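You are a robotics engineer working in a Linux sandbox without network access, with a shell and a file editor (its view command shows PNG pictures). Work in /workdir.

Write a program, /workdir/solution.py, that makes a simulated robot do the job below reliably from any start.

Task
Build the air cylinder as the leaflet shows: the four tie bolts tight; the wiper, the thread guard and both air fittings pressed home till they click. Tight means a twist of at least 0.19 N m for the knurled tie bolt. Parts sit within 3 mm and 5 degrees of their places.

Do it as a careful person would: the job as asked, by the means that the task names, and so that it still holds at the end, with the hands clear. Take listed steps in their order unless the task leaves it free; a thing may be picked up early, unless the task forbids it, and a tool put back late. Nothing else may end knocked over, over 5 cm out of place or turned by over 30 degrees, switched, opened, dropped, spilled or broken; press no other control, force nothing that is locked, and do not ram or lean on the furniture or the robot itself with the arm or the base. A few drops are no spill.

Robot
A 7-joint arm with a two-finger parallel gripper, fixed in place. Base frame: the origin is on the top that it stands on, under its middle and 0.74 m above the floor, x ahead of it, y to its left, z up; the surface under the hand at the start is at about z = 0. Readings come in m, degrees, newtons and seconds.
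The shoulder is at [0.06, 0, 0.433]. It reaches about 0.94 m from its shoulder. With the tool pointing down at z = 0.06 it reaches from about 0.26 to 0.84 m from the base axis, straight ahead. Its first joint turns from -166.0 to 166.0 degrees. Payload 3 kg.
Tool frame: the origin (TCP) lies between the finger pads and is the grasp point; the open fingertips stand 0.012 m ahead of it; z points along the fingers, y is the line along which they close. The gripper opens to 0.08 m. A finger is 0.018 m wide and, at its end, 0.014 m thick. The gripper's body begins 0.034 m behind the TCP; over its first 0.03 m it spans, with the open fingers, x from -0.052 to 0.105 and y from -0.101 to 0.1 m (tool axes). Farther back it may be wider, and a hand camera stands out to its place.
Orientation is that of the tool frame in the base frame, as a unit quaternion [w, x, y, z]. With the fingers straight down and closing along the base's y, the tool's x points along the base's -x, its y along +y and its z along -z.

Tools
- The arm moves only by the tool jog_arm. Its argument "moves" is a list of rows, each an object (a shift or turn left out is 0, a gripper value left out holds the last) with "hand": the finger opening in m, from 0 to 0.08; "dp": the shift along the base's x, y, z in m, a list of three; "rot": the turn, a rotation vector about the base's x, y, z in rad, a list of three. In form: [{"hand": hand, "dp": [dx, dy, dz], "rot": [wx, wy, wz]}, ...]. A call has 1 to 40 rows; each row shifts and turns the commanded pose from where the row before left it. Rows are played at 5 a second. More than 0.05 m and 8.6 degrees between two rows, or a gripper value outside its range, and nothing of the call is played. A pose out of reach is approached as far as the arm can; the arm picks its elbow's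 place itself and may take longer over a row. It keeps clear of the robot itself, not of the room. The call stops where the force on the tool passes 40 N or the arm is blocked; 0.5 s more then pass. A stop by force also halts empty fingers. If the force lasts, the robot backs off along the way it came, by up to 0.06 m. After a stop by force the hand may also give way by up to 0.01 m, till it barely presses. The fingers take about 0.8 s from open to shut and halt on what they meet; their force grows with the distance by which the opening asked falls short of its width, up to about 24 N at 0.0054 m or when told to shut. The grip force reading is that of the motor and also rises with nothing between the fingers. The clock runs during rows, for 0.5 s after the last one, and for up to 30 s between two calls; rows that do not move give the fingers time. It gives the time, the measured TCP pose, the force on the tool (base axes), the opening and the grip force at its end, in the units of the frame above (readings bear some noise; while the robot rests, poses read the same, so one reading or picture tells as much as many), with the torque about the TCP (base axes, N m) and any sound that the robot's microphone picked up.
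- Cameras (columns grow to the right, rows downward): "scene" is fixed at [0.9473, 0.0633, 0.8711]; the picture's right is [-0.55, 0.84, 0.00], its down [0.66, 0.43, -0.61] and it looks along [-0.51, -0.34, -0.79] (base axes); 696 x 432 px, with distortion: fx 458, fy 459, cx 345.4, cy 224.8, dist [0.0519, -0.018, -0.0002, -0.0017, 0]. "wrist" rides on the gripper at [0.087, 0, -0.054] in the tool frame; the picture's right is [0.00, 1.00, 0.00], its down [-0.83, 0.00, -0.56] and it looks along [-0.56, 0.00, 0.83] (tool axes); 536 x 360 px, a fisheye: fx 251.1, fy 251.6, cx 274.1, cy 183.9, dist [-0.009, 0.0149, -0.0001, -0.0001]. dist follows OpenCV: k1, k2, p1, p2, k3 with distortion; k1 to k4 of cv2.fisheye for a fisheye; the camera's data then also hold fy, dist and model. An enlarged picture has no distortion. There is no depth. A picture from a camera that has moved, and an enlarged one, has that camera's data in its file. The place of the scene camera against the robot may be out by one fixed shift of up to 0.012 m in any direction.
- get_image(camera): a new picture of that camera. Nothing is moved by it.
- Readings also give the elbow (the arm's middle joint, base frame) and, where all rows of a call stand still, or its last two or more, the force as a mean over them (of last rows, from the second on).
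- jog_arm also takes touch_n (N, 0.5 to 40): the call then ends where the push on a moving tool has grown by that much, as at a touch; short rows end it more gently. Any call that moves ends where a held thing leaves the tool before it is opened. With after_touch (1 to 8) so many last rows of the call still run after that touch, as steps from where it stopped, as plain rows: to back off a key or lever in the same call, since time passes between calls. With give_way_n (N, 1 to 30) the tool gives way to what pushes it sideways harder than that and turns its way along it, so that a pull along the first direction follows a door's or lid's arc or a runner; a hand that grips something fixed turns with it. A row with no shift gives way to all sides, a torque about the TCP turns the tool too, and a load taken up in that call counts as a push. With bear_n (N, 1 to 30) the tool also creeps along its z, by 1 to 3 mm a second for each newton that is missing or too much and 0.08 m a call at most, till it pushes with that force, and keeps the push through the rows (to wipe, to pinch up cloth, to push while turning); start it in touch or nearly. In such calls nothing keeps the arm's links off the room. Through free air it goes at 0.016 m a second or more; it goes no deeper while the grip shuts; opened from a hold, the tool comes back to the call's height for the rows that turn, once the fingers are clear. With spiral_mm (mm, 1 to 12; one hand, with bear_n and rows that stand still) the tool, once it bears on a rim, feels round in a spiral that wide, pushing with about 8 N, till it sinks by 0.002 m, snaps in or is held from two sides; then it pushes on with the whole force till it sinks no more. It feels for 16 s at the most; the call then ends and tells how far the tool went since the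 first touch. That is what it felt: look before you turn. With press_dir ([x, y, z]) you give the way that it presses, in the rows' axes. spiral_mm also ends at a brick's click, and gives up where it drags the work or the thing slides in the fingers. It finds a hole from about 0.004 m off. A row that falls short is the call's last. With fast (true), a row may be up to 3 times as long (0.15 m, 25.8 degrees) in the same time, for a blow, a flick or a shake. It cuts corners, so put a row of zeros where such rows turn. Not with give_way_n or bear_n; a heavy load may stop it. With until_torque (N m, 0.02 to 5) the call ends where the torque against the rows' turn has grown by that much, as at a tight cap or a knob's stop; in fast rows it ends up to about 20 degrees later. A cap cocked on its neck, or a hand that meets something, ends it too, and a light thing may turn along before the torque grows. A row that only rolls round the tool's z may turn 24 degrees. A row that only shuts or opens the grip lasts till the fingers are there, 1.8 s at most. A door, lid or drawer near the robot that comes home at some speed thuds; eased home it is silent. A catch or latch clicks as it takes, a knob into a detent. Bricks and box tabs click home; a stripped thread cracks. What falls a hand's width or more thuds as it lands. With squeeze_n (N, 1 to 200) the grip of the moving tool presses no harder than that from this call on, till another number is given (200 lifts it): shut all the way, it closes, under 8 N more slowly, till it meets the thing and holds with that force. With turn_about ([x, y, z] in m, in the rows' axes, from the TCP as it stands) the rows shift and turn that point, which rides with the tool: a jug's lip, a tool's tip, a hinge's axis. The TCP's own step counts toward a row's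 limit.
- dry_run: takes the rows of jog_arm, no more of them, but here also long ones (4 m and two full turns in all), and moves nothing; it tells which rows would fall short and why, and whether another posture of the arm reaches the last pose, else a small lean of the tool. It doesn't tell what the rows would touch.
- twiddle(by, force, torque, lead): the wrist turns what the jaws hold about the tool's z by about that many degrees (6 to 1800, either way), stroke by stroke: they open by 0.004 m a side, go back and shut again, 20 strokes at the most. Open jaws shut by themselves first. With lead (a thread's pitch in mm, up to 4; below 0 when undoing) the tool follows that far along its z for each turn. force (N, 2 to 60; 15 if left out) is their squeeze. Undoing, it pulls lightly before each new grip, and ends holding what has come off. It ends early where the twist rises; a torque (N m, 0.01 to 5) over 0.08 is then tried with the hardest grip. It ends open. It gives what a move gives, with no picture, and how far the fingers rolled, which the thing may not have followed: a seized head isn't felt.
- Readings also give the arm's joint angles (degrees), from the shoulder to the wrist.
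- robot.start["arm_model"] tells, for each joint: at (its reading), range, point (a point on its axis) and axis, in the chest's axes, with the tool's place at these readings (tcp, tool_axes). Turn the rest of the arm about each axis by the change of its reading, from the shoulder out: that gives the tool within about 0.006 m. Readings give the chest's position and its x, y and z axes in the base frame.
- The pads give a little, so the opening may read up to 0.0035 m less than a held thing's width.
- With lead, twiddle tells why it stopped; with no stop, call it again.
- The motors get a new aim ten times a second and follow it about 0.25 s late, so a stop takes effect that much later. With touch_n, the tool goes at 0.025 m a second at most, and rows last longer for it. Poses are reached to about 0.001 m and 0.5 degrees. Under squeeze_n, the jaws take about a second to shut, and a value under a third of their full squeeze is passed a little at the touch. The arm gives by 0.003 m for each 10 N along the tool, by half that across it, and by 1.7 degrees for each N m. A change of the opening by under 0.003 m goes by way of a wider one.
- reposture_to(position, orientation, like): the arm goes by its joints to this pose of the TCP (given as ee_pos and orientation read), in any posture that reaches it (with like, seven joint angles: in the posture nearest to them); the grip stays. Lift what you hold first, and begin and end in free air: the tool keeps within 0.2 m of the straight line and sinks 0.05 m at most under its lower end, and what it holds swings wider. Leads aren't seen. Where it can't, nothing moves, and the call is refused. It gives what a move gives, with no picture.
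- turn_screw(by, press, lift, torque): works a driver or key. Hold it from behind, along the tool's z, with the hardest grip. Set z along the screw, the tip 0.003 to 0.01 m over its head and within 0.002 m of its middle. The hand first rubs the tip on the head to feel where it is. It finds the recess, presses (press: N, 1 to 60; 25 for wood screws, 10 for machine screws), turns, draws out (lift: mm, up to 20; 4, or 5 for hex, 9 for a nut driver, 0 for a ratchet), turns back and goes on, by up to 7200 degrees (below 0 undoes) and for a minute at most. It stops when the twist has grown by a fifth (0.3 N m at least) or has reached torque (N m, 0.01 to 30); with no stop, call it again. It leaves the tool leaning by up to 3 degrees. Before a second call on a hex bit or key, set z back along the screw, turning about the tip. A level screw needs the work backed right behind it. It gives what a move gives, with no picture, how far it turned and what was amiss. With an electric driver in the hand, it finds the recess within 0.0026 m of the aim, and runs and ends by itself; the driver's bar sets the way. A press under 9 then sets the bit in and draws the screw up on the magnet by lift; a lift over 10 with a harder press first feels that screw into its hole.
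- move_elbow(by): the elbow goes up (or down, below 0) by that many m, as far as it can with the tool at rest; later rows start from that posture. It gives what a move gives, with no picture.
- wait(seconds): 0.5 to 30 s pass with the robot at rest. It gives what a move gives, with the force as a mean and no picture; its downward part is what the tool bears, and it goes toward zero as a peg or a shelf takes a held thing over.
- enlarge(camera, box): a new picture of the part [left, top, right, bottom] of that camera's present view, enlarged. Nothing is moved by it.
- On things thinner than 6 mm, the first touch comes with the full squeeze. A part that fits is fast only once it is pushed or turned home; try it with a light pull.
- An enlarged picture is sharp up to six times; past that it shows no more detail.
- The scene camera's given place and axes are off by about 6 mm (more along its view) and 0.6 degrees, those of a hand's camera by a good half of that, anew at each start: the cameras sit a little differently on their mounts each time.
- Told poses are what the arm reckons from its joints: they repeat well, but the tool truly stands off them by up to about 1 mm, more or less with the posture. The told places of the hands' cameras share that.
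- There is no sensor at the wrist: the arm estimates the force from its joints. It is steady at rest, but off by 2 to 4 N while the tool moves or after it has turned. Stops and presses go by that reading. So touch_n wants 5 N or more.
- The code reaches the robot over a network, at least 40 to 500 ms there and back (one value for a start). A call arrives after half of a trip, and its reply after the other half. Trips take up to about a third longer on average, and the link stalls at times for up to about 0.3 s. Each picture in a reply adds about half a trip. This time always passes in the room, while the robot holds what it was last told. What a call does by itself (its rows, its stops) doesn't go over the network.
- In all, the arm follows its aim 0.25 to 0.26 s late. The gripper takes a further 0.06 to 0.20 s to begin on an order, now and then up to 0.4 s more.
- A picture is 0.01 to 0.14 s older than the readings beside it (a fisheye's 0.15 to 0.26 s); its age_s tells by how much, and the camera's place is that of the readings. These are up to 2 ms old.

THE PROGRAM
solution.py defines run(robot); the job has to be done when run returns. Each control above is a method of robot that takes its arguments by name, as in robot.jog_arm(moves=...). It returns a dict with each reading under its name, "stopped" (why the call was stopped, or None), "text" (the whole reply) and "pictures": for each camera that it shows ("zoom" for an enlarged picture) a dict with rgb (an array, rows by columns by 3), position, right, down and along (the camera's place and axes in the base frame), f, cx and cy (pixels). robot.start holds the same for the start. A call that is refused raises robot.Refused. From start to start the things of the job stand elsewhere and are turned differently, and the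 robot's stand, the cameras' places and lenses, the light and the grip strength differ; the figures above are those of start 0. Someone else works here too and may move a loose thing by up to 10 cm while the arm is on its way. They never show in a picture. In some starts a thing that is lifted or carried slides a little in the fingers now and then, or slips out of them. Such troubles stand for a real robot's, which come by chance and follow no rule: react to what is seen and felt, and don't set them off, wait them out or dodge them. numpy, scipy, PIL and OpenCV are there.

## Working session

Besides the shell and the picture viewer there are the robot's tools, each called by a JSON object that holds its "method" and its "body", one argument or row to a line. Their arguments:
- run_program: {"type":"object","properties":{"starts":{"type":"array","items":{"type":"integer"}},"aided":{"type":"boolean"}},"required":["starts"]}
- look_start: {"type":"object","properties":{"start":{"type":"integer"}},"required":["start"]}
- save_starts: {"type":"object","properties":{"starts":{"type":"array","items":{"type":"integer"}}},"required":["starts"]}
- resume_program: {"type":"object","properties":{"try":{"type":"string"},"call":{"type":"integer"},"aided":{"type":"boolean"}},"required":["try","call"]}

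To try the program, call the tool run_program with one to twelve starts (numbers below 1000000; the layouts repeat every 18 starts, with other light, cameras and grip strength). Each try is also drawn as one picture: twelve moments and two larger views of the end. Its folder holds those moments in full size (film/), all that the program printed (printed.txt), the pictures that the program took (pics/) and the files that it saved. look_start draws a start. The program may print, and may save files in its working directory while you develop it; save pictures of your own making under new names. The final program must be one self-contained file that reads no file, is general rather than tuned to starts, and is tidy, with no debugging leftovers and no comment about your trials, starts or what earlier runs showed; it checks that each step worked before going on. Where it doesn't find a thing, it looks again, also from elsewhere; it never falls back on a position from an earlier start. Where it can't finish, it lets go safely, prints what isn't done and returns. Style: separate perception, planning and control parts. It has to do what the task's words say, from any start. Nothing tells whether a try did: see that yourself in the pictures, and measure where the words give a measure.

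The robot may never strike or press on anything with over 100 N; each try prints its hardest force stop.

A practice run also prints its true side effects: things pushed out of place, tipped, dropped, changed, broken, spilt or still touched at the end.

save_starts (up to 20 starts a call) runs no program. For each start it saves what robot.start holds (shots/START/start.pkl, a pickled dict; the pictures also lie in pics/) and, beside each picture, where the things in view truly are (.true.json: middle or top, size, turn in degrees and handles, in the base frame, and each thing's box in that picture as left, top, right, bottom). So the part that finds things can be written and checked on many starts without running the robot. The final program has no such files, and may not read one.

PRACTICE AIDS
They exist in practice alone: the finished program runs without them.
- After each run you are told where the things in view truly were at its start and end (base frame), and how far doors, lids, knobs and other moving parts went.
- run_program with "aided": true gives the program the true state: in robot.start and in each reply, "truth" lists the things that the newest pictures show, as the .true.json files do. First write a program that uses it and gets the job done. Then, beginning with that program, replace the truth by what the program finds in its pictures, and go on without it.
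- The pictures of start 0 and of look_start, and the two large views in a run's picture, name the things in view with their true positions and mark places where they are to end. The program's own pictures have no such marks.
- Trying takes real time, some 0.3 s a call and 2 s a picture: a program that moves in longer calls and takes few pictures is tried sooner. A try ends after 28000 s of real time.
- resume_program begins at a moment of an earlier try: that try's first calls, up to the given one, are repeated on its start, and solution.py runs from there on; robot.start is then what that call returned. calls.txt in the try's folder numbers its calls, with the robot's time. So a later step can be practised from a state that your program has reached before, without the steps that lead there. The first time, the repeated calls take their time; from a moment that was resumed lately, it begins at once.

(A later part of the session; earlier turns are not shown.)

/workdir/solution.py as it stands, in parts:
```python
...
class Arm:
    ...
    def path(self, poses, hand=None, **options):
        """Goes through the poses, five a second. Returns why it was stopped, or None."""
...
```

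{"method": "run_program", "body": {
  "starts": [242,243,244,245,246,247,248,249,250,251,252,253]
}}

```text
start 242: the program ran to its end; ended at 1642 s after 548 calls; force stops 0; side effects: none; picture: runs/036_start242/film.png
truly, at the start (base frame, m): barrel seal middle [0.26, 0.508, 0.012], turned -95.0 degrees; yellow end stop middle [0.131, 0.323, 0.007], turned -155.0 degrees; cylinder barrel middle [0.354, 0.648, 0.045], turned 46.0 degrees; piston rod middle [0.576, 0.678, 0.075], turned 86.0 degrees; sensor ring middle [0.264, 0.673, 0.005], turned 86.0 degrees; stroke spacer middle [0.19, 0.278, 0.009], turned 161.0 degrees; bumper ring middle [0.084, 0.485, 0.005], turned 34.0 degrees; cylinder head middle [0.197, 0.102, 0.021], turned -107.0 degrees; bronze rod bush middle [0.311, 0.21, 0.014], turned 64.0 degrees; knurled tie bolt middle [0.462, 0.066, 0.077], turned -102.0 degrees; knurled tie bolt middle [0.448, 0.005, 0.077], turned -102.0 degrees; knurled tie bolt middle [0.437, -0.051, 0.077], turned -102.0 degrees; knurled tie bolt middle [0.423, -0.113, 0.077], turned -102.0 degrees; rod wiper middle [0.595, 0.036, 0.009], turned -25.0 degrees; red thread guard middle [0.333, 0.544, 0.01], turned -94.0 degrees; green air fitting middle [0.397, 0.048, 0.045], turned -102.0 degrees
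truly, at the end (base frame, m): cylinder barrel middle [0.33, 0.33, 0.076], turned 76.0 degrees; cylinder head middle [0.329, 0.312, 0.135], turned -90.0 degrees; knurled tie bolt middle [0.364, 0.296, 0.097], turned -43.0 degrees; knurled tie bolt middle [0.296, 0.364, 0.097], turned -73.0 degrees; knurled tie bolt middle [0.296, 0.296, 0.097], turned -145.0 degrees; knurled tie bolt middle [0.364, 0.364, 0.097], turned -68.0 degrees; rod wiper middle [0.329, 0.33, 0.158], turned 45.0 degrees; red thread guard middle [0.33, 0.331, 0.182], turned 171.0 degrees; green air fitting middle [0.268, 0.33, 0.041], turned -47.0 degrees; yellow air fitting middle [0.329, 0.268, 0.145], turned -53.0 degrees; seal rest middle [0.26, 0.508, 0.005], turned -95.0 degrees; air cylinder leaflet middle [0.623, 0.303, 0.133], turned -90.0 degrees
yellow end stop: it is not where it was seen
bronze rod bush: the arm found no way (it found no way there; nothing moved)
The cylinder is built.

start 243: the program ran to its end; ended at 1576 s after 525 calls; force stops 0; side effects: none; picture: runs/036_start243/film.png
truly, at the start (base frame, m): barrel seal middle [0.615, -0.123, 0.012], turned 176.0 degrees; yellow end stop middle [0.445, -0.073, 0.007], turned 125.0 degrees; cylinder barrel middle [0.619, -0.292, 0.045], turned 84.0 degrees; piston rod middle [0.846, -0.297, 0.075], turned 168.0 degrees; sensor ring middle [0.368, -0.073, 0.005], turned 5.0 degrees; stroke spacer middle [0.646, -0.219, 0.009], turned -156.0 degrees; bumper ring middle [0.702, -0.174, 0.005], turned 92.0 degrees; cylinder head middle [0.242, -0.115, 0.021], turned -122.0 degrees; bronze rod bush middle [0.187, -0.258, 0.014], turned -141.0 degrees; knurled tie bolt middle [0.199,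 -0.405, 0.077], turned 180.0 degrees; knurled tie bolt middle [0.136, -0.404, 0.077], turned 180.0 degrees; knurled tie bolt middle [0.079, -0.405, 0.077], turned 180.0 degrees; knurled tie bolt middle [0.016, -0.404, 0.077], turned 180.0 degrees; rod wiper middle [0.278, -0.326, 0.009], turned -121.0 degrees; red thread guard middle [0.766, -0.071, 0.01], turned -99.0 degrees; green air fitting middle [0.168, -0.345, 0.045], turned 180.0 degrees
truly, at the end (base frame, m): cylinder barrel middle [0.43, -0.23, 0.076], turned 34.0 degrees; cylinder head middle [0.412, -0.23, 0.135], turned 180.0 degrees; knurled tie bolt middle [0.396, -0.264, 0.097], turned -157.0 degrees; knurled tie bolt middle [0.396, -0.196, 0.097], turned 145.0 degrees; knurled tie bolt middle [0.464, -0.196, 0.097], turned -151.0 degrees; knurled tie bolt middle [0.464, -0.264, 0.097], turned -157.0 degrees; rod wiper middle [0.43, -0.23, 0.158], turned -81.0 degrees; red thread guard middle [0.43, -0.23, 0.182], turned 172.0 degrees; green air fitting middle [0.43, -0.168, 0.041], turned -180.0 degrees; yellow air fitting middle [0.368, -0.23, 0.145], turned -150.0 degrees; seal rest middle [0.616, -0.124, 0.005], turned 176.0 degrees; air cylinder leaflet middle [0.481, -0.512, 0.133], turned 171.0 degrees
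yellow end stop: it is not where it was seen
The cylinder is built.

start 244: the program ran to its end; ended at 1688 s after 550 calls; force stops 0; side effects: none; picture: runs/036_start244/film.png
truly, at the start (base frame, m): barrel seal middle [0.574, 0.19, 0.012], turned -148.0 degrees; yellow end stop middle [0.617, 0.355, 0.007], turned -4.0 degrees; cylinder barrel middle [0.558, -0.104, 0.045], turned 101.0 degrees; piston rod middle [0.733, 0.13, 0.075], turned 30.0 degrees; sensor ring middle [0.856, 0.158, 0.005], turned 5.0 degrees; stroke spacer middle [0.686, 0.271, 0.009], turned 115.0 degrees; bumper ring middle [0.745, 0.316, 0.005], turned 84.0 degrees; cylinder head middle [0.381, 0.189, 0.021], turned 97.0 degrees; knurled tie bolt middle [0.417, -0.091, 0.077], turned -122.0 degrees; knurled tie bolt middle [0.384, -0.144, 0.077], turned -122.0 degrees; knurled tie bolt middle [0.354, -0.193, 0.077], turned -122.0 degrees; knurled tie bolt middle [0.32, -0.246, 0.077], turned -122.0 degrees; rod wiper middle [0.412, -0.441, 0.009], turned -86.0 degrees; red thread guard middle [0.688, 0.209, 0.01], turned -94.0 degrees; green air fitting middle [0.35, -0.086, 0.045], turned -122.0 degrees; yellow air fitting middle [0.287, -0.188, 0.045], turned -122.0 degrees
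truly, at the end (base frame, m): cylinder barrel middle [0.502, 0.036, 0.076], turned 126.0 degrees; cylinder head middle [0.489, 0.023, 0.135], turned -135.0 degrees; knurled tie bolt middle [0.502, -0.013, 0.097], turned -137.0 degrees; knurled tie bolt middle [0.502, 0.084, 0.097], turned -129.0 degrees; knurled tie bolt middle [0.454, 0.036, 0.097], turned -71.0 degrees; knurled tie bolt middle [0.55, 0.036, 0.097], turned -101.0 degrees; rod wiper middle [0.502, 0.036, 0.158], turned -61.0 degrees; red thread guard middle [0.502, 0.036, 0.182], turned -94.0 degrees; green air fitting middle [0.458, 0.079, 0.041], turned -155.0 degrees; yellow air fitting middle [0.458, -0.008, 0.145], turned -47.0 degrees; seal rest middle [0.573, 0.191, 0.005], turned -148.0 degrees; bolt stand middle [0.344, -0.153, 0.02], turned -122.0 degrees; air cylinder leaflet middle [0.804, -0.138, 0.133], turned -135.0 degrees
cylinder head: it is not where it was seen
cylinder head: it slipped out of the fingers
The cylinder is built.

start 245: the program ran to its end; ended at 1833 s after 612 calls; force stops 0; side effects: none; picture: runs/036_start245/film.png
truly, at the start (base frame, m): barrel seal middle [0.181, 0.41, 0.012], turned -99.0 degrees; yellow end stop middle [0.264, 0.752, 0.007], turned -2.0 degrees; cylinder barrel middle [0.303, 0.604, 0.045], turned 112.0 degrees; piston rod middle [0.149, 0.568, 0.075], turned 76.0 degrees; sensor ring middle [0.449, 0.308, 0.005], turned -162.0 degrees; stroke spacer middle [0.5, 0.57, 0.009], turned -103.0 degrees; bumper ring middle [0.512, 0.291, 0.005], turned 175.0 degrees; cylinder head middle [0.123, 0.264, 0.021], turned 24.0 degrees; bronze rod bush middle [0.356, -0.128, 0.014], turned -177.0 degrees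; knurled tie bolt middle [0.514, 0.13, 0.077], turned -90.0 degrees; knurled tie bolt middle [0.514, 0.067, 0.077], turned -90.0 degrees; knurled tie bolt middle [0.515, 0.01, 0.077], turned -90.0 degrees; knurled tie bolt middle [0.514, -0.053, 0.077], turned -90.0 degrees; rod wiper middle [0.251, -0.069, 0.009], turned 72.0 degrees; red thread guard middle [0.28, 0.687, 0.01], turned 50.0 degrees; green air fitting middle [0.455, 0.099, 0.045], turned -90.0 degrees
truly, at the end (base frame, m): barrel seal middle [0.33, 0.28, 0.029], turned -120.0 degrees; cylinder barrel middle [0.33, 0.28, 0.076], turned 111.0 degrees; cylinder head middle [0.33, 0.262, 0.135], turned -90.0 degrees; knurled tie bolt middle [0.296, 0.314, 0.097], turned -106.0 degrees; knurled tie bolt middle [0.364, 0.246, 0.097], turned -116.0 degrees; knurled tie bolt middle [0.364, 0.314, 0.097], turned -64.0 degrees; knurled tie bolt middle [0.296, 0.246, 0.097], turned -35.0 degrees; rod wiper middle [0.33, 0.28, 0.158], turned -118.0 degrees; red thread guard middle [0.33, 0.28, 0.182], turned 64.0 degrees; green air fitting middle [0.268, 0.28, 0.041], turned -170.0 degrees; yellow air fitting middle [0.33, 0.218, 0.145], turned 0.0 degrees; bolt stand middle [0.485, 0.039, 0.02], turned -90.0 degrees; air cylinder leaflet middle [0.653, 0.385, 0.133], turned -92.0 degrees
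piston rod: it slipped out of the fingers
piston rod: it does not sit in its place
tie bolt: it is not where it was seen
The cylinder is built.

start 246: the program ran to its end; ended at 1620 s after 531 calls; force stops 0; side effects: none; picture: runs/036_start246/film.png
truly, at the start (base frame, m): barrel seal middle [0.438, 0.246, 0.012], turned -139.0 degrees; yellow end stop middle [0.692, 0.072, 0.007], turned -159.0 degrees; cylinder barrel middle [0.641, 0.18, 0.045], turned 50.0 degrees; piston rod middle [0.663, 0.341, 0.075], turned -92.0 degrees; sensor ring middle [0.762, 0.221, 0.005], turned 110.0 degrees; stroke spacer middle [0.446, 0.347, 0.009], turned -107.0 degrees; bumper ring middle [0.576, 0.011, 0.005], turned -104.0 degrees; cylinder head middle [0.509, -0.102, 0.021], turned -141.0 degrees; bronze rod bush middle [0.295, -0.047, 0.014], turned -108.0 degrees; knurled tie bolt middle [0.373, -0.177, 0.077], turned -139.0 degrees; knurled tie bolt middle [0.326, -0.217, 0.077], turned -139.0 degrees; knurled tie bolt middle [0.282, -0.256, 0.077], turned -139.0 degrees; knurled tie bolt middle [0.234, -0.296, 0.077], turned -139.0 degrees; rod wiper middle [0.3, 0.056, 0.009], turned -70.0 degrees; red thread guard middle [0.847, 0.112, 0.01], turned 73.0 degrees; green air fitting middle [0.311, -0.152, 0.045], turned -139.0 degrees
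truly, at the end (base frame, m): cylinder barrel middle [0.467, 0.071, 0.076], turned 6.0 degrees; cylinder head middle [0.454, 0.058, 0.135], turned -135.0 degrees; knurled tie bolt middle [0.467, 0.023, 0.097], turned -167.0 degrees; knurled tie bolt middle [0.515, 0.071, 0.097], turned -120.0 degrees; knurled tie bolt middle [0.419, 0.071, 0.097], turned -67.0 degrees; knurled tie bolt middle [0.467, 0.119, 0.097], turned -97.0 degrees; rod wiper middle [0.467, 0.071, 0.158], turned -34.0 degrees; red thread guard middle [0.467, 0.071, 0.182], turned -27.0 degrees; green air fitting middle [0.423, 0.115, 0.041], turned -135.0 degrees; yellow air fitting middle [0.423, 0.027, 0.144], turned 136.0 degrees; seal rest middle [0.438, 0.246, 0.005], turned -139.0 degrees; air cylinder leaflet middle [0.725, -0.142, 0.133], turned -135.0 degrees; bolt stand middle [0.285, -0.214, 0.02], turned -139.0 degrees
The cylinder is built.

start 247: the program ran to its end; ended at 1904 s after 584 calls; force stops 1, the hardest at 40 N; side effects: none; picture: runs/036_start247/film.png
truly, at the start (base frame, m): barrel seal middle [0.205, 0.544, 0.012], turned -81.0 degrees; yellow end stop middle [0.203, 0.694, 0.007], turned -23.0 degrees; cylinder barrel middle [0.418, 0.385, 0.045], turned -15.0 degrees; piston rod middle [0.351, 0.61, 0.075], turned 164.0 degrees; sensor ring middle [0.061, 0.536, 0.005], turned 173.0 degrees; stroke spacer middle [0.3, 0.498, 0.009], turned -174.0 degrees; bumper ring middle [0.4, 0.75, 0.005], turned -68.0 degrees; cylinder head middle [0.067, 0.355, 0.021], turned -143.0 degrees; bronze rod bush middle [0.203, 0.02, 0.014], turned -47.0 degrees; knurled tie bolt middle [0.41, 0.134, 0.077], turned -88.0 degrees; knurled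 tie bolt middle [0.411, 0.072, 0.077], turned -88.0 degrees; knurled tie bolt middle [0.414, 0.014, 0.077], turned -88.0 degrees; knurled tie bolt middle [0.415, -0.048, 0.077], turned -88.0 degrees; rod wiper middle [0.439, 0.228, 0.009], turned 121.0 degrees; red thread guard middle [0.379, 0.529, 0.01], turned -66.0 degrees; green air fitting middle [0.351, 0.102, 0.045], turned -88.0 degrees
truly, at the end (base frame, m): cylinder barrel middle [0.28, 0.33, 0.076], turned -15.0 degrees; cylinder head middle [0.28, 0.312, 0.135], turned -90.0 degrees; knurled tie bolt middle [0.314, 0.296, 0.097], turned -104.0 degrees; knurled tie bolt middle [0.314, 0.364, 0.097], turned -88.0 degrees; knurled tie bolt middle [0.246, 0.296, 0.097], turned -25.0 degrees; knurled tie bolt middle [0.246, 0.364, 0.097], turned -76.0 degrees; rod wiper middle [0.28, 0.33, 0.158], turned 91.0 degrees; red thread guard middle [0.279, 0.33, 0.182], turned -81.0 degrees; green air fitting middle [0.218, 0.33, 0.041], turned -98.0 degrees; yellow air fitting middle [0.28, 0.268, 0.144], turned 71.0 degrees; seal rest middle [0.205, 0.544, 0.005], turned -81.0 degrees; bolt stand middle [0.383, 0.043, 0.02], turned -88.0 degrees; air cylinder leaflet middle [0.596, 0.373, 0.133], turned -89.0 degrees
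barrel seal: it slipped out of the fingers
tie bolt: it slipped out of the fingers
tightening a tie bolt: the hand was stopped while turning it
The cylinder is built.

start 248: the program ran to its end; ended at 1825 s after 536 calls; force stops 0; side effects: none; picture: runs/036_start248/film.png
truly, at the start (base frame, m): barrel seal middle [0.247, 0.516, 0.012], turned -80.0 degrees; yellow end stop middle [0.504, 0.328, 0.007], turned -57.0 degrees; cylinder barrel middle [0.287, 0.678, 0.045], turned -84.0 degrees; piston rod middle [0.413, 0.501, 0.075], turned -12.0 degrees; sensor ring middle [0.421, 0.595, 0.005], turned 153.0 degrees; stroke spacer middle [0.489, 0.465, 0.009], turned -163.0 degrees; bumper ring middle [0.261, 0.416, 0.005], turned -17.0 degrees; cylinder head middle [0.151, 0.343, 0.021], turned 101.0 degrees; bronze rod bush middle [0.2, -0.083, 0.014], turned 155.0 degrees; knurled tie bolt middle [0.389, 0.02, 0.077], turned -89.0 degrees; knurled tie bolt middle [0.389, -0.043, 0.077], turned -89.0 degrees; knurled tie bolt middle [0.391, -0.101, 0.077], turned -89.0 degrees; knurled tie bolt middle [0.391, -0.163, 0.077], turned -89.0 degrees; rod wiper middle [0.315, 0.102, 0.009], turned 138.0 degrees; red thread guard middle [0.173, 0.632, 0.01], turned -90.0 degrees; green air fitting middle [0.33, -0.012, 0.045], turned -89.0 degrees
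truly, at the end (base frame, m): cylinder barrel middle [0.33, 0.28, 0.076], turned -54.0 degrees; cylinder head middle [0.33, 0.262, 0.135], turned -90.0 degrees; knurled tie bolt middle [0.364, 0.246, 0.097], turned -103.0 degrees; knurled tie bolt middle [0.296, 0.246, 0.097], turned -36.0 degrees; knurled tie bolt middle [0.364, 0.314, 0.097], turned -68.0 degrees; knurled tie bolt middle [0.296, 0.314, 0.097], turned -70.0 degrees; rod wiper middle [0.33, 0.28, 0.158], turned -171.0 degrees; red thread guard middle [0.33, 0.28, 0.182], turned -135.0 degrees; green air fitting middle [0.268, 0.28, 0.041], turned -74.0 degrees; yellow air fitting middle [0.33, 0.219, 0.144], turned 91.0 degrees; seal rest middle [0.248, 0.515, 0.005], turned -80.0 degrees; air cylinder leaflet middle [0.658, 0.314, 0.133], turned -89.0 degrees
The cylinder is built.

start 249: the program ran to its end; ended at 1557 s after 532 calls; force stops 0; side effects: none; picture: runs/036_start249/film.png
truly, at the start (base frame, m): barrel seal middle [0.222, 0.539, 0.012], turned -90.0 degrees; yellow end stop middle [0.454, 0.729, 0.007], turned 0.0 degrees; cylinder barrel middle [0.159, 0.392, 0.045], turned -134.0 degrees; piston rod middle [0.376, 0.626, 0.075], turned 73.0 degrees; sensor ring middle [0.148, 0.722, 0.005], turned -119.0 degrees; stroke spacer middle [0.279, 0.698, 0.009], turned 172.0 degrees; bumper ring middle [0.288, 0.513, 0.005], turned -102.0 degrees; cylinder head middle [0.141, 0.266, 0.021], turned -81.0 degrees; bronze rod bush middle [0.315, 0.191, 0.014], turned 128.0 degrees; knurled tie bolt middle [0.491, 0.138, 0.077], turned -103.0 degrees; knurled tie bolt middle [0.476, 0.077, 0.077], turned -103.0 degrees; knurled tie bolt middle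 [0.464, 0.021, 0.077], turned -103.0 degrees; knurled tie bolt middle [0.448, -0.04, 0.077], turned -103.0 degrees; rod wiper middle [0.437, 0.242, 0.009], turned -42.0 degrees; red thread guard middle [0.207, 0.667, 0.01], turned -73.0 degrees; green air fitting middle [0.426, 0.122, 0.045], turned -103.0 degrees
truly, at the end (base frame, m): cylinder barrel middle [0.33, 0.38, 0.076], turned -114.0 degrees; cylinder head middle [0.33, 0.362, 0.135], turned -90.0 degrees; knurled tie bolt middle [0.364, 0.346, 0.097], turned 155.0 degrees; knurled tie bolt middle [0.296, 0.414, 0.097], turned -87.0 degrees; knurled tie bolt middle [0.296, 0.346, 0.097], turned -34.0 degrees; knurled tie bolt middle [0.364, 0.414, 0.097], turned -58.0 degrees; rod wiper middle [0.33, 0.38, 0.158], turned -42.0 degrees; red thread guard middle [0.33, 0.381, 0.182], turned -108.0 degrees; green air fitting middle [0.268, 0.38, 0.041], turned -49.0 degrees; yellow air fitting middle [0.33, 0.318, 0.145], turned 7.0 degrees; seal rest middle [0.223, 0.538, 0.005], turned -90.0 degrees; air cylinder leaflet middle [0.594, 0.449, 0.133], turned -89.0 degrees
yellow end stop: it, or a part in its way, first had to be moved
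The cylinder is built.

start 250: the program ran to its end; ended at 1606 s after 544 calls; force stops 0; side effects: none; picture: runs/036_start250/film.png
truly, at the start (base frame, m): barrel seal middle [0.109, 0.451, 0.012], turned -95.0 degrees; yellow end stop middle [0.315, 0.646, 0.007], turned -174.0 degrees; cylinder barrel middle [0.209, 0.718, 0.045], turned 90.0 degrees; piston rod middle [0.352, 0.577, 0.075], turned 161.0 degrees; sensor ring middle [0.433, 0.293, 0.005], turned -113.0 degrees; stroke spacer middle [0.562, 0.542, 0.009], turned 122.0 degrees; bumper ring middle [0.446, 0.423, 0.005], turned 65.0 degrees; cylinder head middle [0.247, 0.133, 0.021], turned -116.0 degrees; bronze rod bush middle [0.201, -0.043, 0.014], turned -127.0 degrees; knurled tie bolt middle [0.415, 0.121, 0.077], turned -90.0 degrees; knurled tie bolt middle [0.414, 0.058, 0.077], turned -90.0 degrees; knurled tie bolt middle [0.415, 0.001, 0.077], turned -90.0 degrees; knurled tie bolt middle [0.414, -0.062, 0.077], turned -90.0 degrees; rod wiper middle [0.333, -0.149, 0.009], turned -19.0 degrees; red thread guard middle [0.239, 0.598, 0.01], turned 18.0 degrees; green air fitting middle [0.355, 0.09, 0.045], turned -90.0 degrees
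truly, at the end (base frame, m): cylinder barrel middle [0.28, 0.33, 0.076], turned 110.0 degrees; cylinder head middle [0.28, 0.312, 0.135], turned -90.0 degrees; knurled tie bolt middle [0.314, 0.296, 0.097], turned -96.0 degrees; knurled tie bolt middle [0.246, 0.296, 0.097], turned -44.0 degrees; knurled tie bolt middle [0.314, 0.364, 0.097], turned -55.0 degrees; knurled tie bolt middle [0.246, 0.364, 0.097], turned -55.0 degrees; rod wiper middle [0.28, 0.33, 0.158], turned 61.0 degrees; red thread guard middle [0.28, 0.33, 0.182], turned -17.0 degrees; green air fitting middle [0.218, 0.33, 0.041], turned -100.0 degrees; yellow air fitting middle [0.279, 0.268, 0.145], turned -111.0 degrees; air cylinder leaflet middle [0.591, 0.276, 0.133], turned -91.0 degrees; bolt stand middle [0.385, 0.03, 0.02], turned -90.0 degrees
sensor ring: the fingers did not close on it
The cylinder is built.

start 251: the program ran to its end; ended at 2054 s after 596 calls; force stops 0; side effects: none; picture: runs/036_start251/film.png
truly, at the start (base frame, m): barrel seal middle [0.492, 0.17, 0.012], turned -99.0 degrees; yellow end stop middle [0.671, 0.081, 0.007], turned 106.0 degrees; cylinder barrel middle [0.793, 0.081, 0.045], turned 148.0 degrees; piston rod middle [0.356, 0.123, 0.075], turned -107.0 degrees; sensor ring middle [0.736, 0.215, 0.005], turned -125.0 degrees; stroke spacer middle [0.633, 0.009, 0.009], turned 68.0 degrees; bumper ring middle [0.832, 0.151, 0.005], turned 60.0 degrees; cylinder head middle [0.539, -0.101, 0.021], turned 70.0 degrees; bronze rod bush middle [0.113, -0.173, 0.014], turned 158.0 degrees; knurled tie bolt middle [0.376, -0.354, 0.077], turned -153.0 degrees; knurled tie bolt middle [0.32, -0.382, 0.077],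 turned -153.0 degrees; knurled tie bolt middle [0.269, -0.408, 0.077], turned -153.0 degrees; knurled tie bolt middle [0.213, -0.436, 0.077], turned -153.0 degrees; rod wiper middle [0.067, -0.238, 0.009], turned 13.0 degrees; red thread guard middle [0.611, 0.3, 0.01], turned 4.0 degrees; green air fitting middle [0.322, -0.315, 0.045], turned -153.0 degrees
truly, at the end (base frame, m): barrel seal middle [0.432, -0.035, 0.029], turned -129.0 degrees; cylinder barrel middle [0.431, -0.035, 0.076], turned 83.0 degrees; cylinder head middle [0.418, -0.048, 0.135], turned -135.0 degrees; knurled tie bolt middle [0.431, -0.083, 0.097], turned -170.0 degrees; knurled tie bolt middle [0.479, -0.035, 0.097], turned -130.0 degrees; knurled tie bolt middle [0.383, -0.035, 0.097], turned -101.0 degrees; knurled tie bolt middle [0.431, 0.013, 0.097], turned -118.0 degrees; rod wiper middle [0.431, -0.035, 0.158], turned 58.0 degrees; red thread guard middle [0.431, -0.035, 0.182], turned 4.0 degrees; green air fitting middle [0.388, 0.008, 0.041], turned -94.0 degrees; yellow air fitting middle [0.387, -0.079, 0.145], turned 131.0 degrees; seal rest middle [0.492, 0.17, 0.005], turned -99.0 degrees; air cylinder leaflet middle [0.68, -0.228, 0.133], turned -133.0 degrees
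stroke spacer: it is not where it was seen
The cylinder is built.

start 252: the program ran to its end; ended at 1538 s after 521 calls; force stops 0; side effects: none; picture: runs/036_start252/film.png
truly, at the start (base frame, m): barrel seal middle [0.505, -0.178, 0.012], turned -179.0 degrees; yellow end stop middle [0.591, -0.311, 0.007], turned 67.0 degrees; cylinder barrel middle [0.395, -0.448, 0.045], turned -4.0 degrees; piston rod middle [0.784, -0.301, 0.075], turned -168.0 degrees; sensor ring middle [0.671, -0.472, 0.005], turned 78.0 degrees; stroke spacer middle [0.506, -0.079, 0.009], turned 67.0 degrees; bumper ring middle [0.73, -0.228, 0.005], turned -95.0 degrees; cylinder head middle [0.359, -0.16, 0.021], turned -158.0 degrees; knurled tie bolt middle [0.26, -0.41, 0.077], turned -167.0 degrees; knurled tie bolt middle [0.199, -0.423, 0.077], turned -167.0 degrees; knurled tie bolt middle [0.143, -0.437, 0.077], turned -167.0 degrees; rod wiper middle [0.18, -0.267, 0.009], turned 95.0 degrees; red thread guard middle [0.507, -0.46, 0.01], turned -45.0 degrees; green air fitting middle [0.217, -0.359, 0.045], turned -167.0 degrees; seal rest middle [0.505, -0.178, 0.005], turned -179.0 degrees; bolt stand middle [0.165, -0.401, 0.02], turned -167.0 degrees
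truly, at the end (base frame, m): barrel seal middle [0.43, -0.33, 0.029], turned 156.0 degrees; cylinder barrel middle [0.43, -0.33, 0.076], turned 16.0 degrees; cylinder head middle [0.412, -0.33, 0.135], turned -180.0 degrees; knurled tie bolt middle [0.396, -0.364, 0.097], turned 173.0 degrees; knurled tie bolt middle [0.464, -0.296, 0.097], turned -173.0 degrees; knurled tie bolt middle [0.396, -0.296, 0.097], turned -131.0 degrees; knurled tie bolt middle [0.464, -0.364, 0.097], turned -157.0 degrees; rod wiper middle [0.43, -0.33, 0.158], turned 105.0 degrees; red thread guard middle [0.43, -0.33, 0.182], turned 0.0 degrees; green air fitting middle [0.43, -0.268, 0.041], turned 158.0 degrees; yellow air fitting middle [0.368, -0.33, 0.145], turned -87.0 degrees; seal rest middle [0.506, -0.177, 0.005], turned -179.0 degrees; bolt stand middle [0.165, -0.401, 0.02], turned -167.0 degrees; air cylinder leaflet middle [0.381, -0.628, 0.133], turned 175.0 degrees
The cylinder is built.

start 253: the program ran to its end; ended at 1867 s after 596 calls; force stops 0; side effects: none; picture: runs/036_start253/film.png
truly, at the start (base frame, m): barrel seal middle [0.144, 0.618, 0.012], turned -122.0 degrees; yellow end stop middle [0.036, 0.673, 0.007], turned 37.0 degrees; cylinder barrel middle [0.434, 0.646, 0.045], turned 66.0 degrees; piston rod middle [0.358, 0.785, 0.075], turned 151.0 degrees; sensor ring middle [0.167, 0.8, 0.005], turned 117.0 degrees; stroke spacer middle [0.314, 0.664, 0.009], turned -71.0 degrees; bumper ring middle [0.494, 0.486, 0.005], turned 81.0 degrees; cylinder head middle [0.146, 0.462, 0.021], turned -24.0 degrees; bronze rod bush middle [0.48, 0.222, 0.014], turned 127.0 degrees; knurled tie bolt middle [0.411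, 0.272, 0.077], turned -107.0 degrees; knurled tie bolt middle [0.391, 0.213, 0.077], turned -107.0 degrees; knurled tie bolt middle [0.375, 0.157, 0.077], turned -107.0 degrees; knurled tie bolt middle [0.356, 0.098, 0.077], turned -107.0 degrees; rod wiper middle [0.561, 0.14, 0.009], turned -39.0 degrees; red thread guard middle [0.248, 0.727, 0.01], turned -13.0 degrees; green air fitting middle [0.344, 0.26, 0.045], turned -107.0 degrees
truly, at the end (base frame, m): cylinder barrel middle [0.33, 0.48, 0.076], turned -154.0 degrees; cylinder head middle [0.33, 0.462, 0.135], turned -90.0 degrees; knurled tie bolt middle [0.364, 0.446, 0.097], turned 172.0 degrees; knurled tie bolt middle [0.296, 0.446, 0.097], turned -66.0 degrees; knurled tie bolt middle [0.296, 0.514, 0.097], turned -98.0 degrees; knurled tie bolt middle [0.364, 0.514, 0.097], turned -103.0 degrees; rod wiper middle [0.33, 0.48, 0.158], turned 42.0 degrees; red thread guard middle [0.33, 0.48, 0.182], turned -68.0 degrees; green air fitting middle [0.268, 0.48, 0.041], turned -127.0 degrees; yellow air fitting middle [0.33, 0.418, 0.144], turned -117.0 degrees; bolt stand middle [0.355, 0.194, 0.02], turned -107.0 degrees; air cylinder leaflet middle [0.646, 0.436, 0.133], turned -91.0 degrees
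barrel seal: it slipped out of the fingers
cylinder head: it is not where it was seen
cylinder head: it slipped out of the fingers
bronze rod bush: it slipped out of the fingers
The cylinder is built.
```

View /workdir/runs/036_start247/film.png

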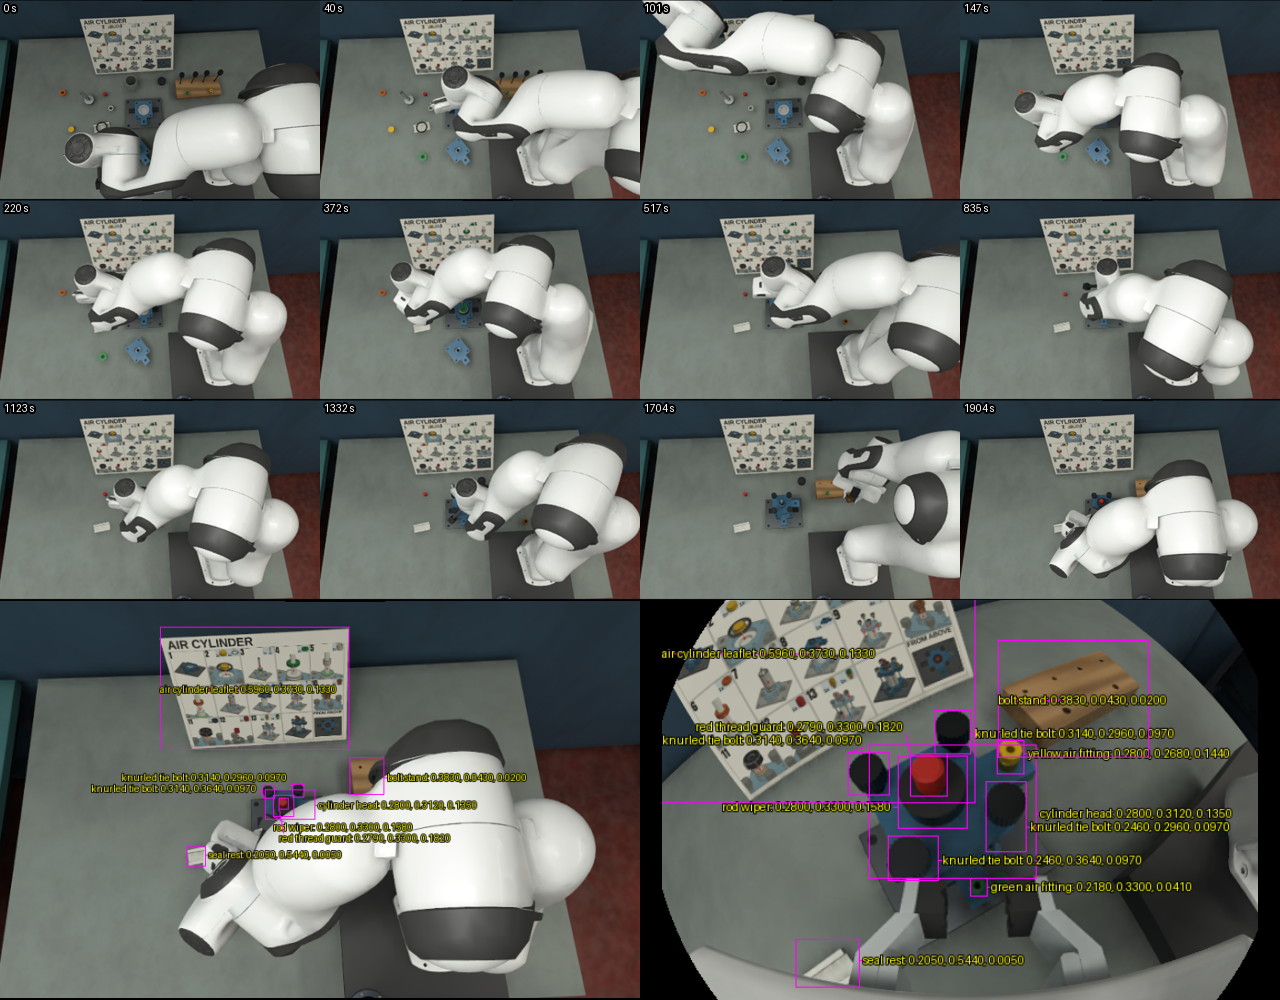

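```bash
cd /workdir; cmp solution.py dev/final_036.py && cmp solution.py runs/036_start253/solution.py && echo "same as run"; head -32 solution.py; grep -n "^# [A-Z]" solution.py; grep -niE "trial|earlier run|debug|layout|start [0-9]" solution.py; python3 -m pyflakes solution.py 2>&1 | head -3; python3 - <<'E'
from PIL import Image, ImageDraw
import glob,os
im=Image.new('RGB',(1600,1200))
for i,s in enumerate(range(242,254)):
    f=max(glob.glob(f'/workdir/runs/036_start{s}/pics/*_zoom.png'),key=lambda f:int(os.path.basename(f).split('_')[0]))
    fs=sorted(glob.glob(f'/workdir/runs/036_start{s}/pics/*_zoom.png'),key=lambda f:int(os.path.basename(f).split('_')[0]))
    p=Image.open(fs[-1]).convert('RGB'); p.thumbnail((400,400)); ImageDraw.Draw(p).text((4,4),str(s),fill=(255,0,0)); im.paste(p,(i%4*400,i//4*400))
im.save('/tmp/ends.png')
E
```

```text
same as run
"""Builds the air cylinder of the leaflet with a 7-joint arm, a parallel gripper and a wrist camera.

The file has five parts: geometry helpers, the models of the parts, perception, planning and
control, and at the end the job itself. Poses are 4 x 4 matrices in the robot's base frame.
Lengths are in metres and angles in degrees, but the drawings of the parts are in millimetres.
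"""
import contextlib
import itertools
import re
from dataclasses import dataclass, replace
from functools import cache, cached_property, partial

import cv2
import numpy as np
from scipy import ndimage, optimize, spatial
from scipy.spatial.transform import Rotation

# ======================================================================================
# Geometry
# ======================================================================================

MM = 1e-3
UP = np.array([0.0, 0.0, 1.0])


def unit(v):
    v = np.asarray(v, float)
    return v / np.maximum(np.linalg.norm(v, axis=-1, keepdims=True), 1e-12)


def norm(v):
    return float(np.linalg.norm(v))
19:# Geometry
109:# Models: the shapes of the things on the bench
409:# Perception
996:# Planning
1437:# Control
1851:# The job
python3.13: No module named pyflakes
```

View /tmp/ends.png

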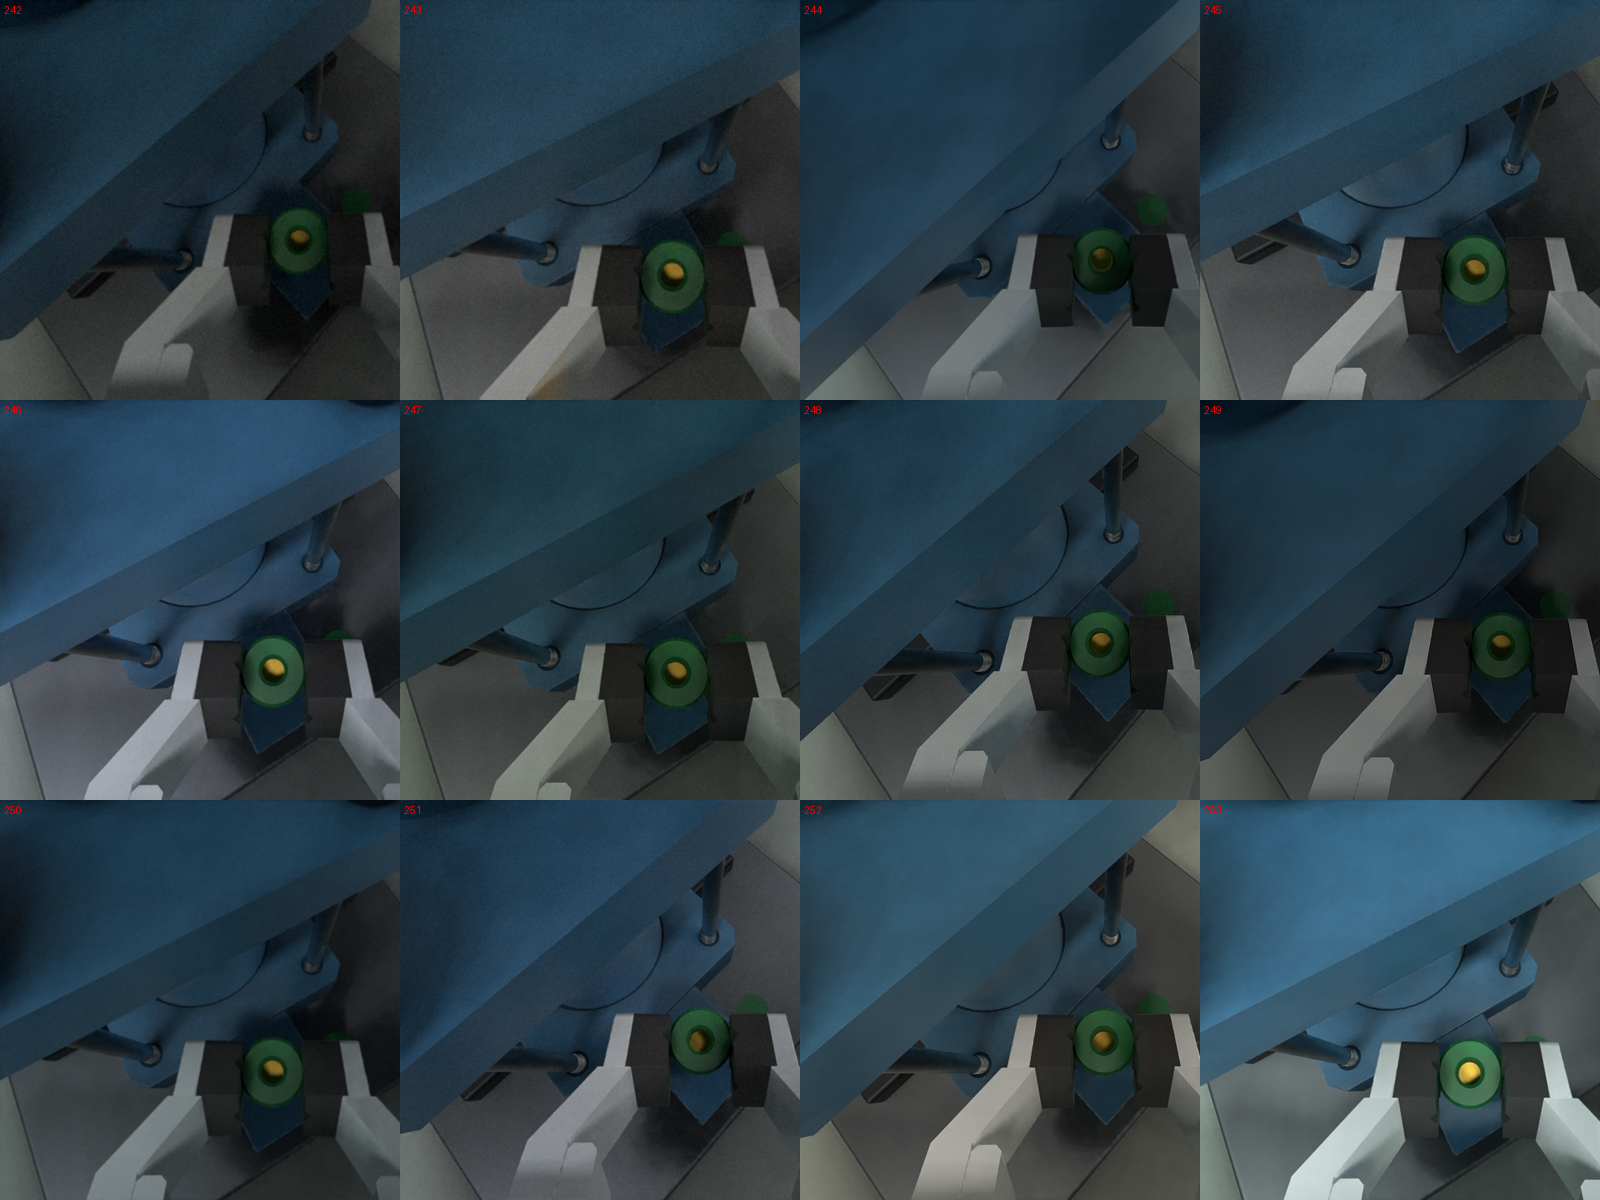

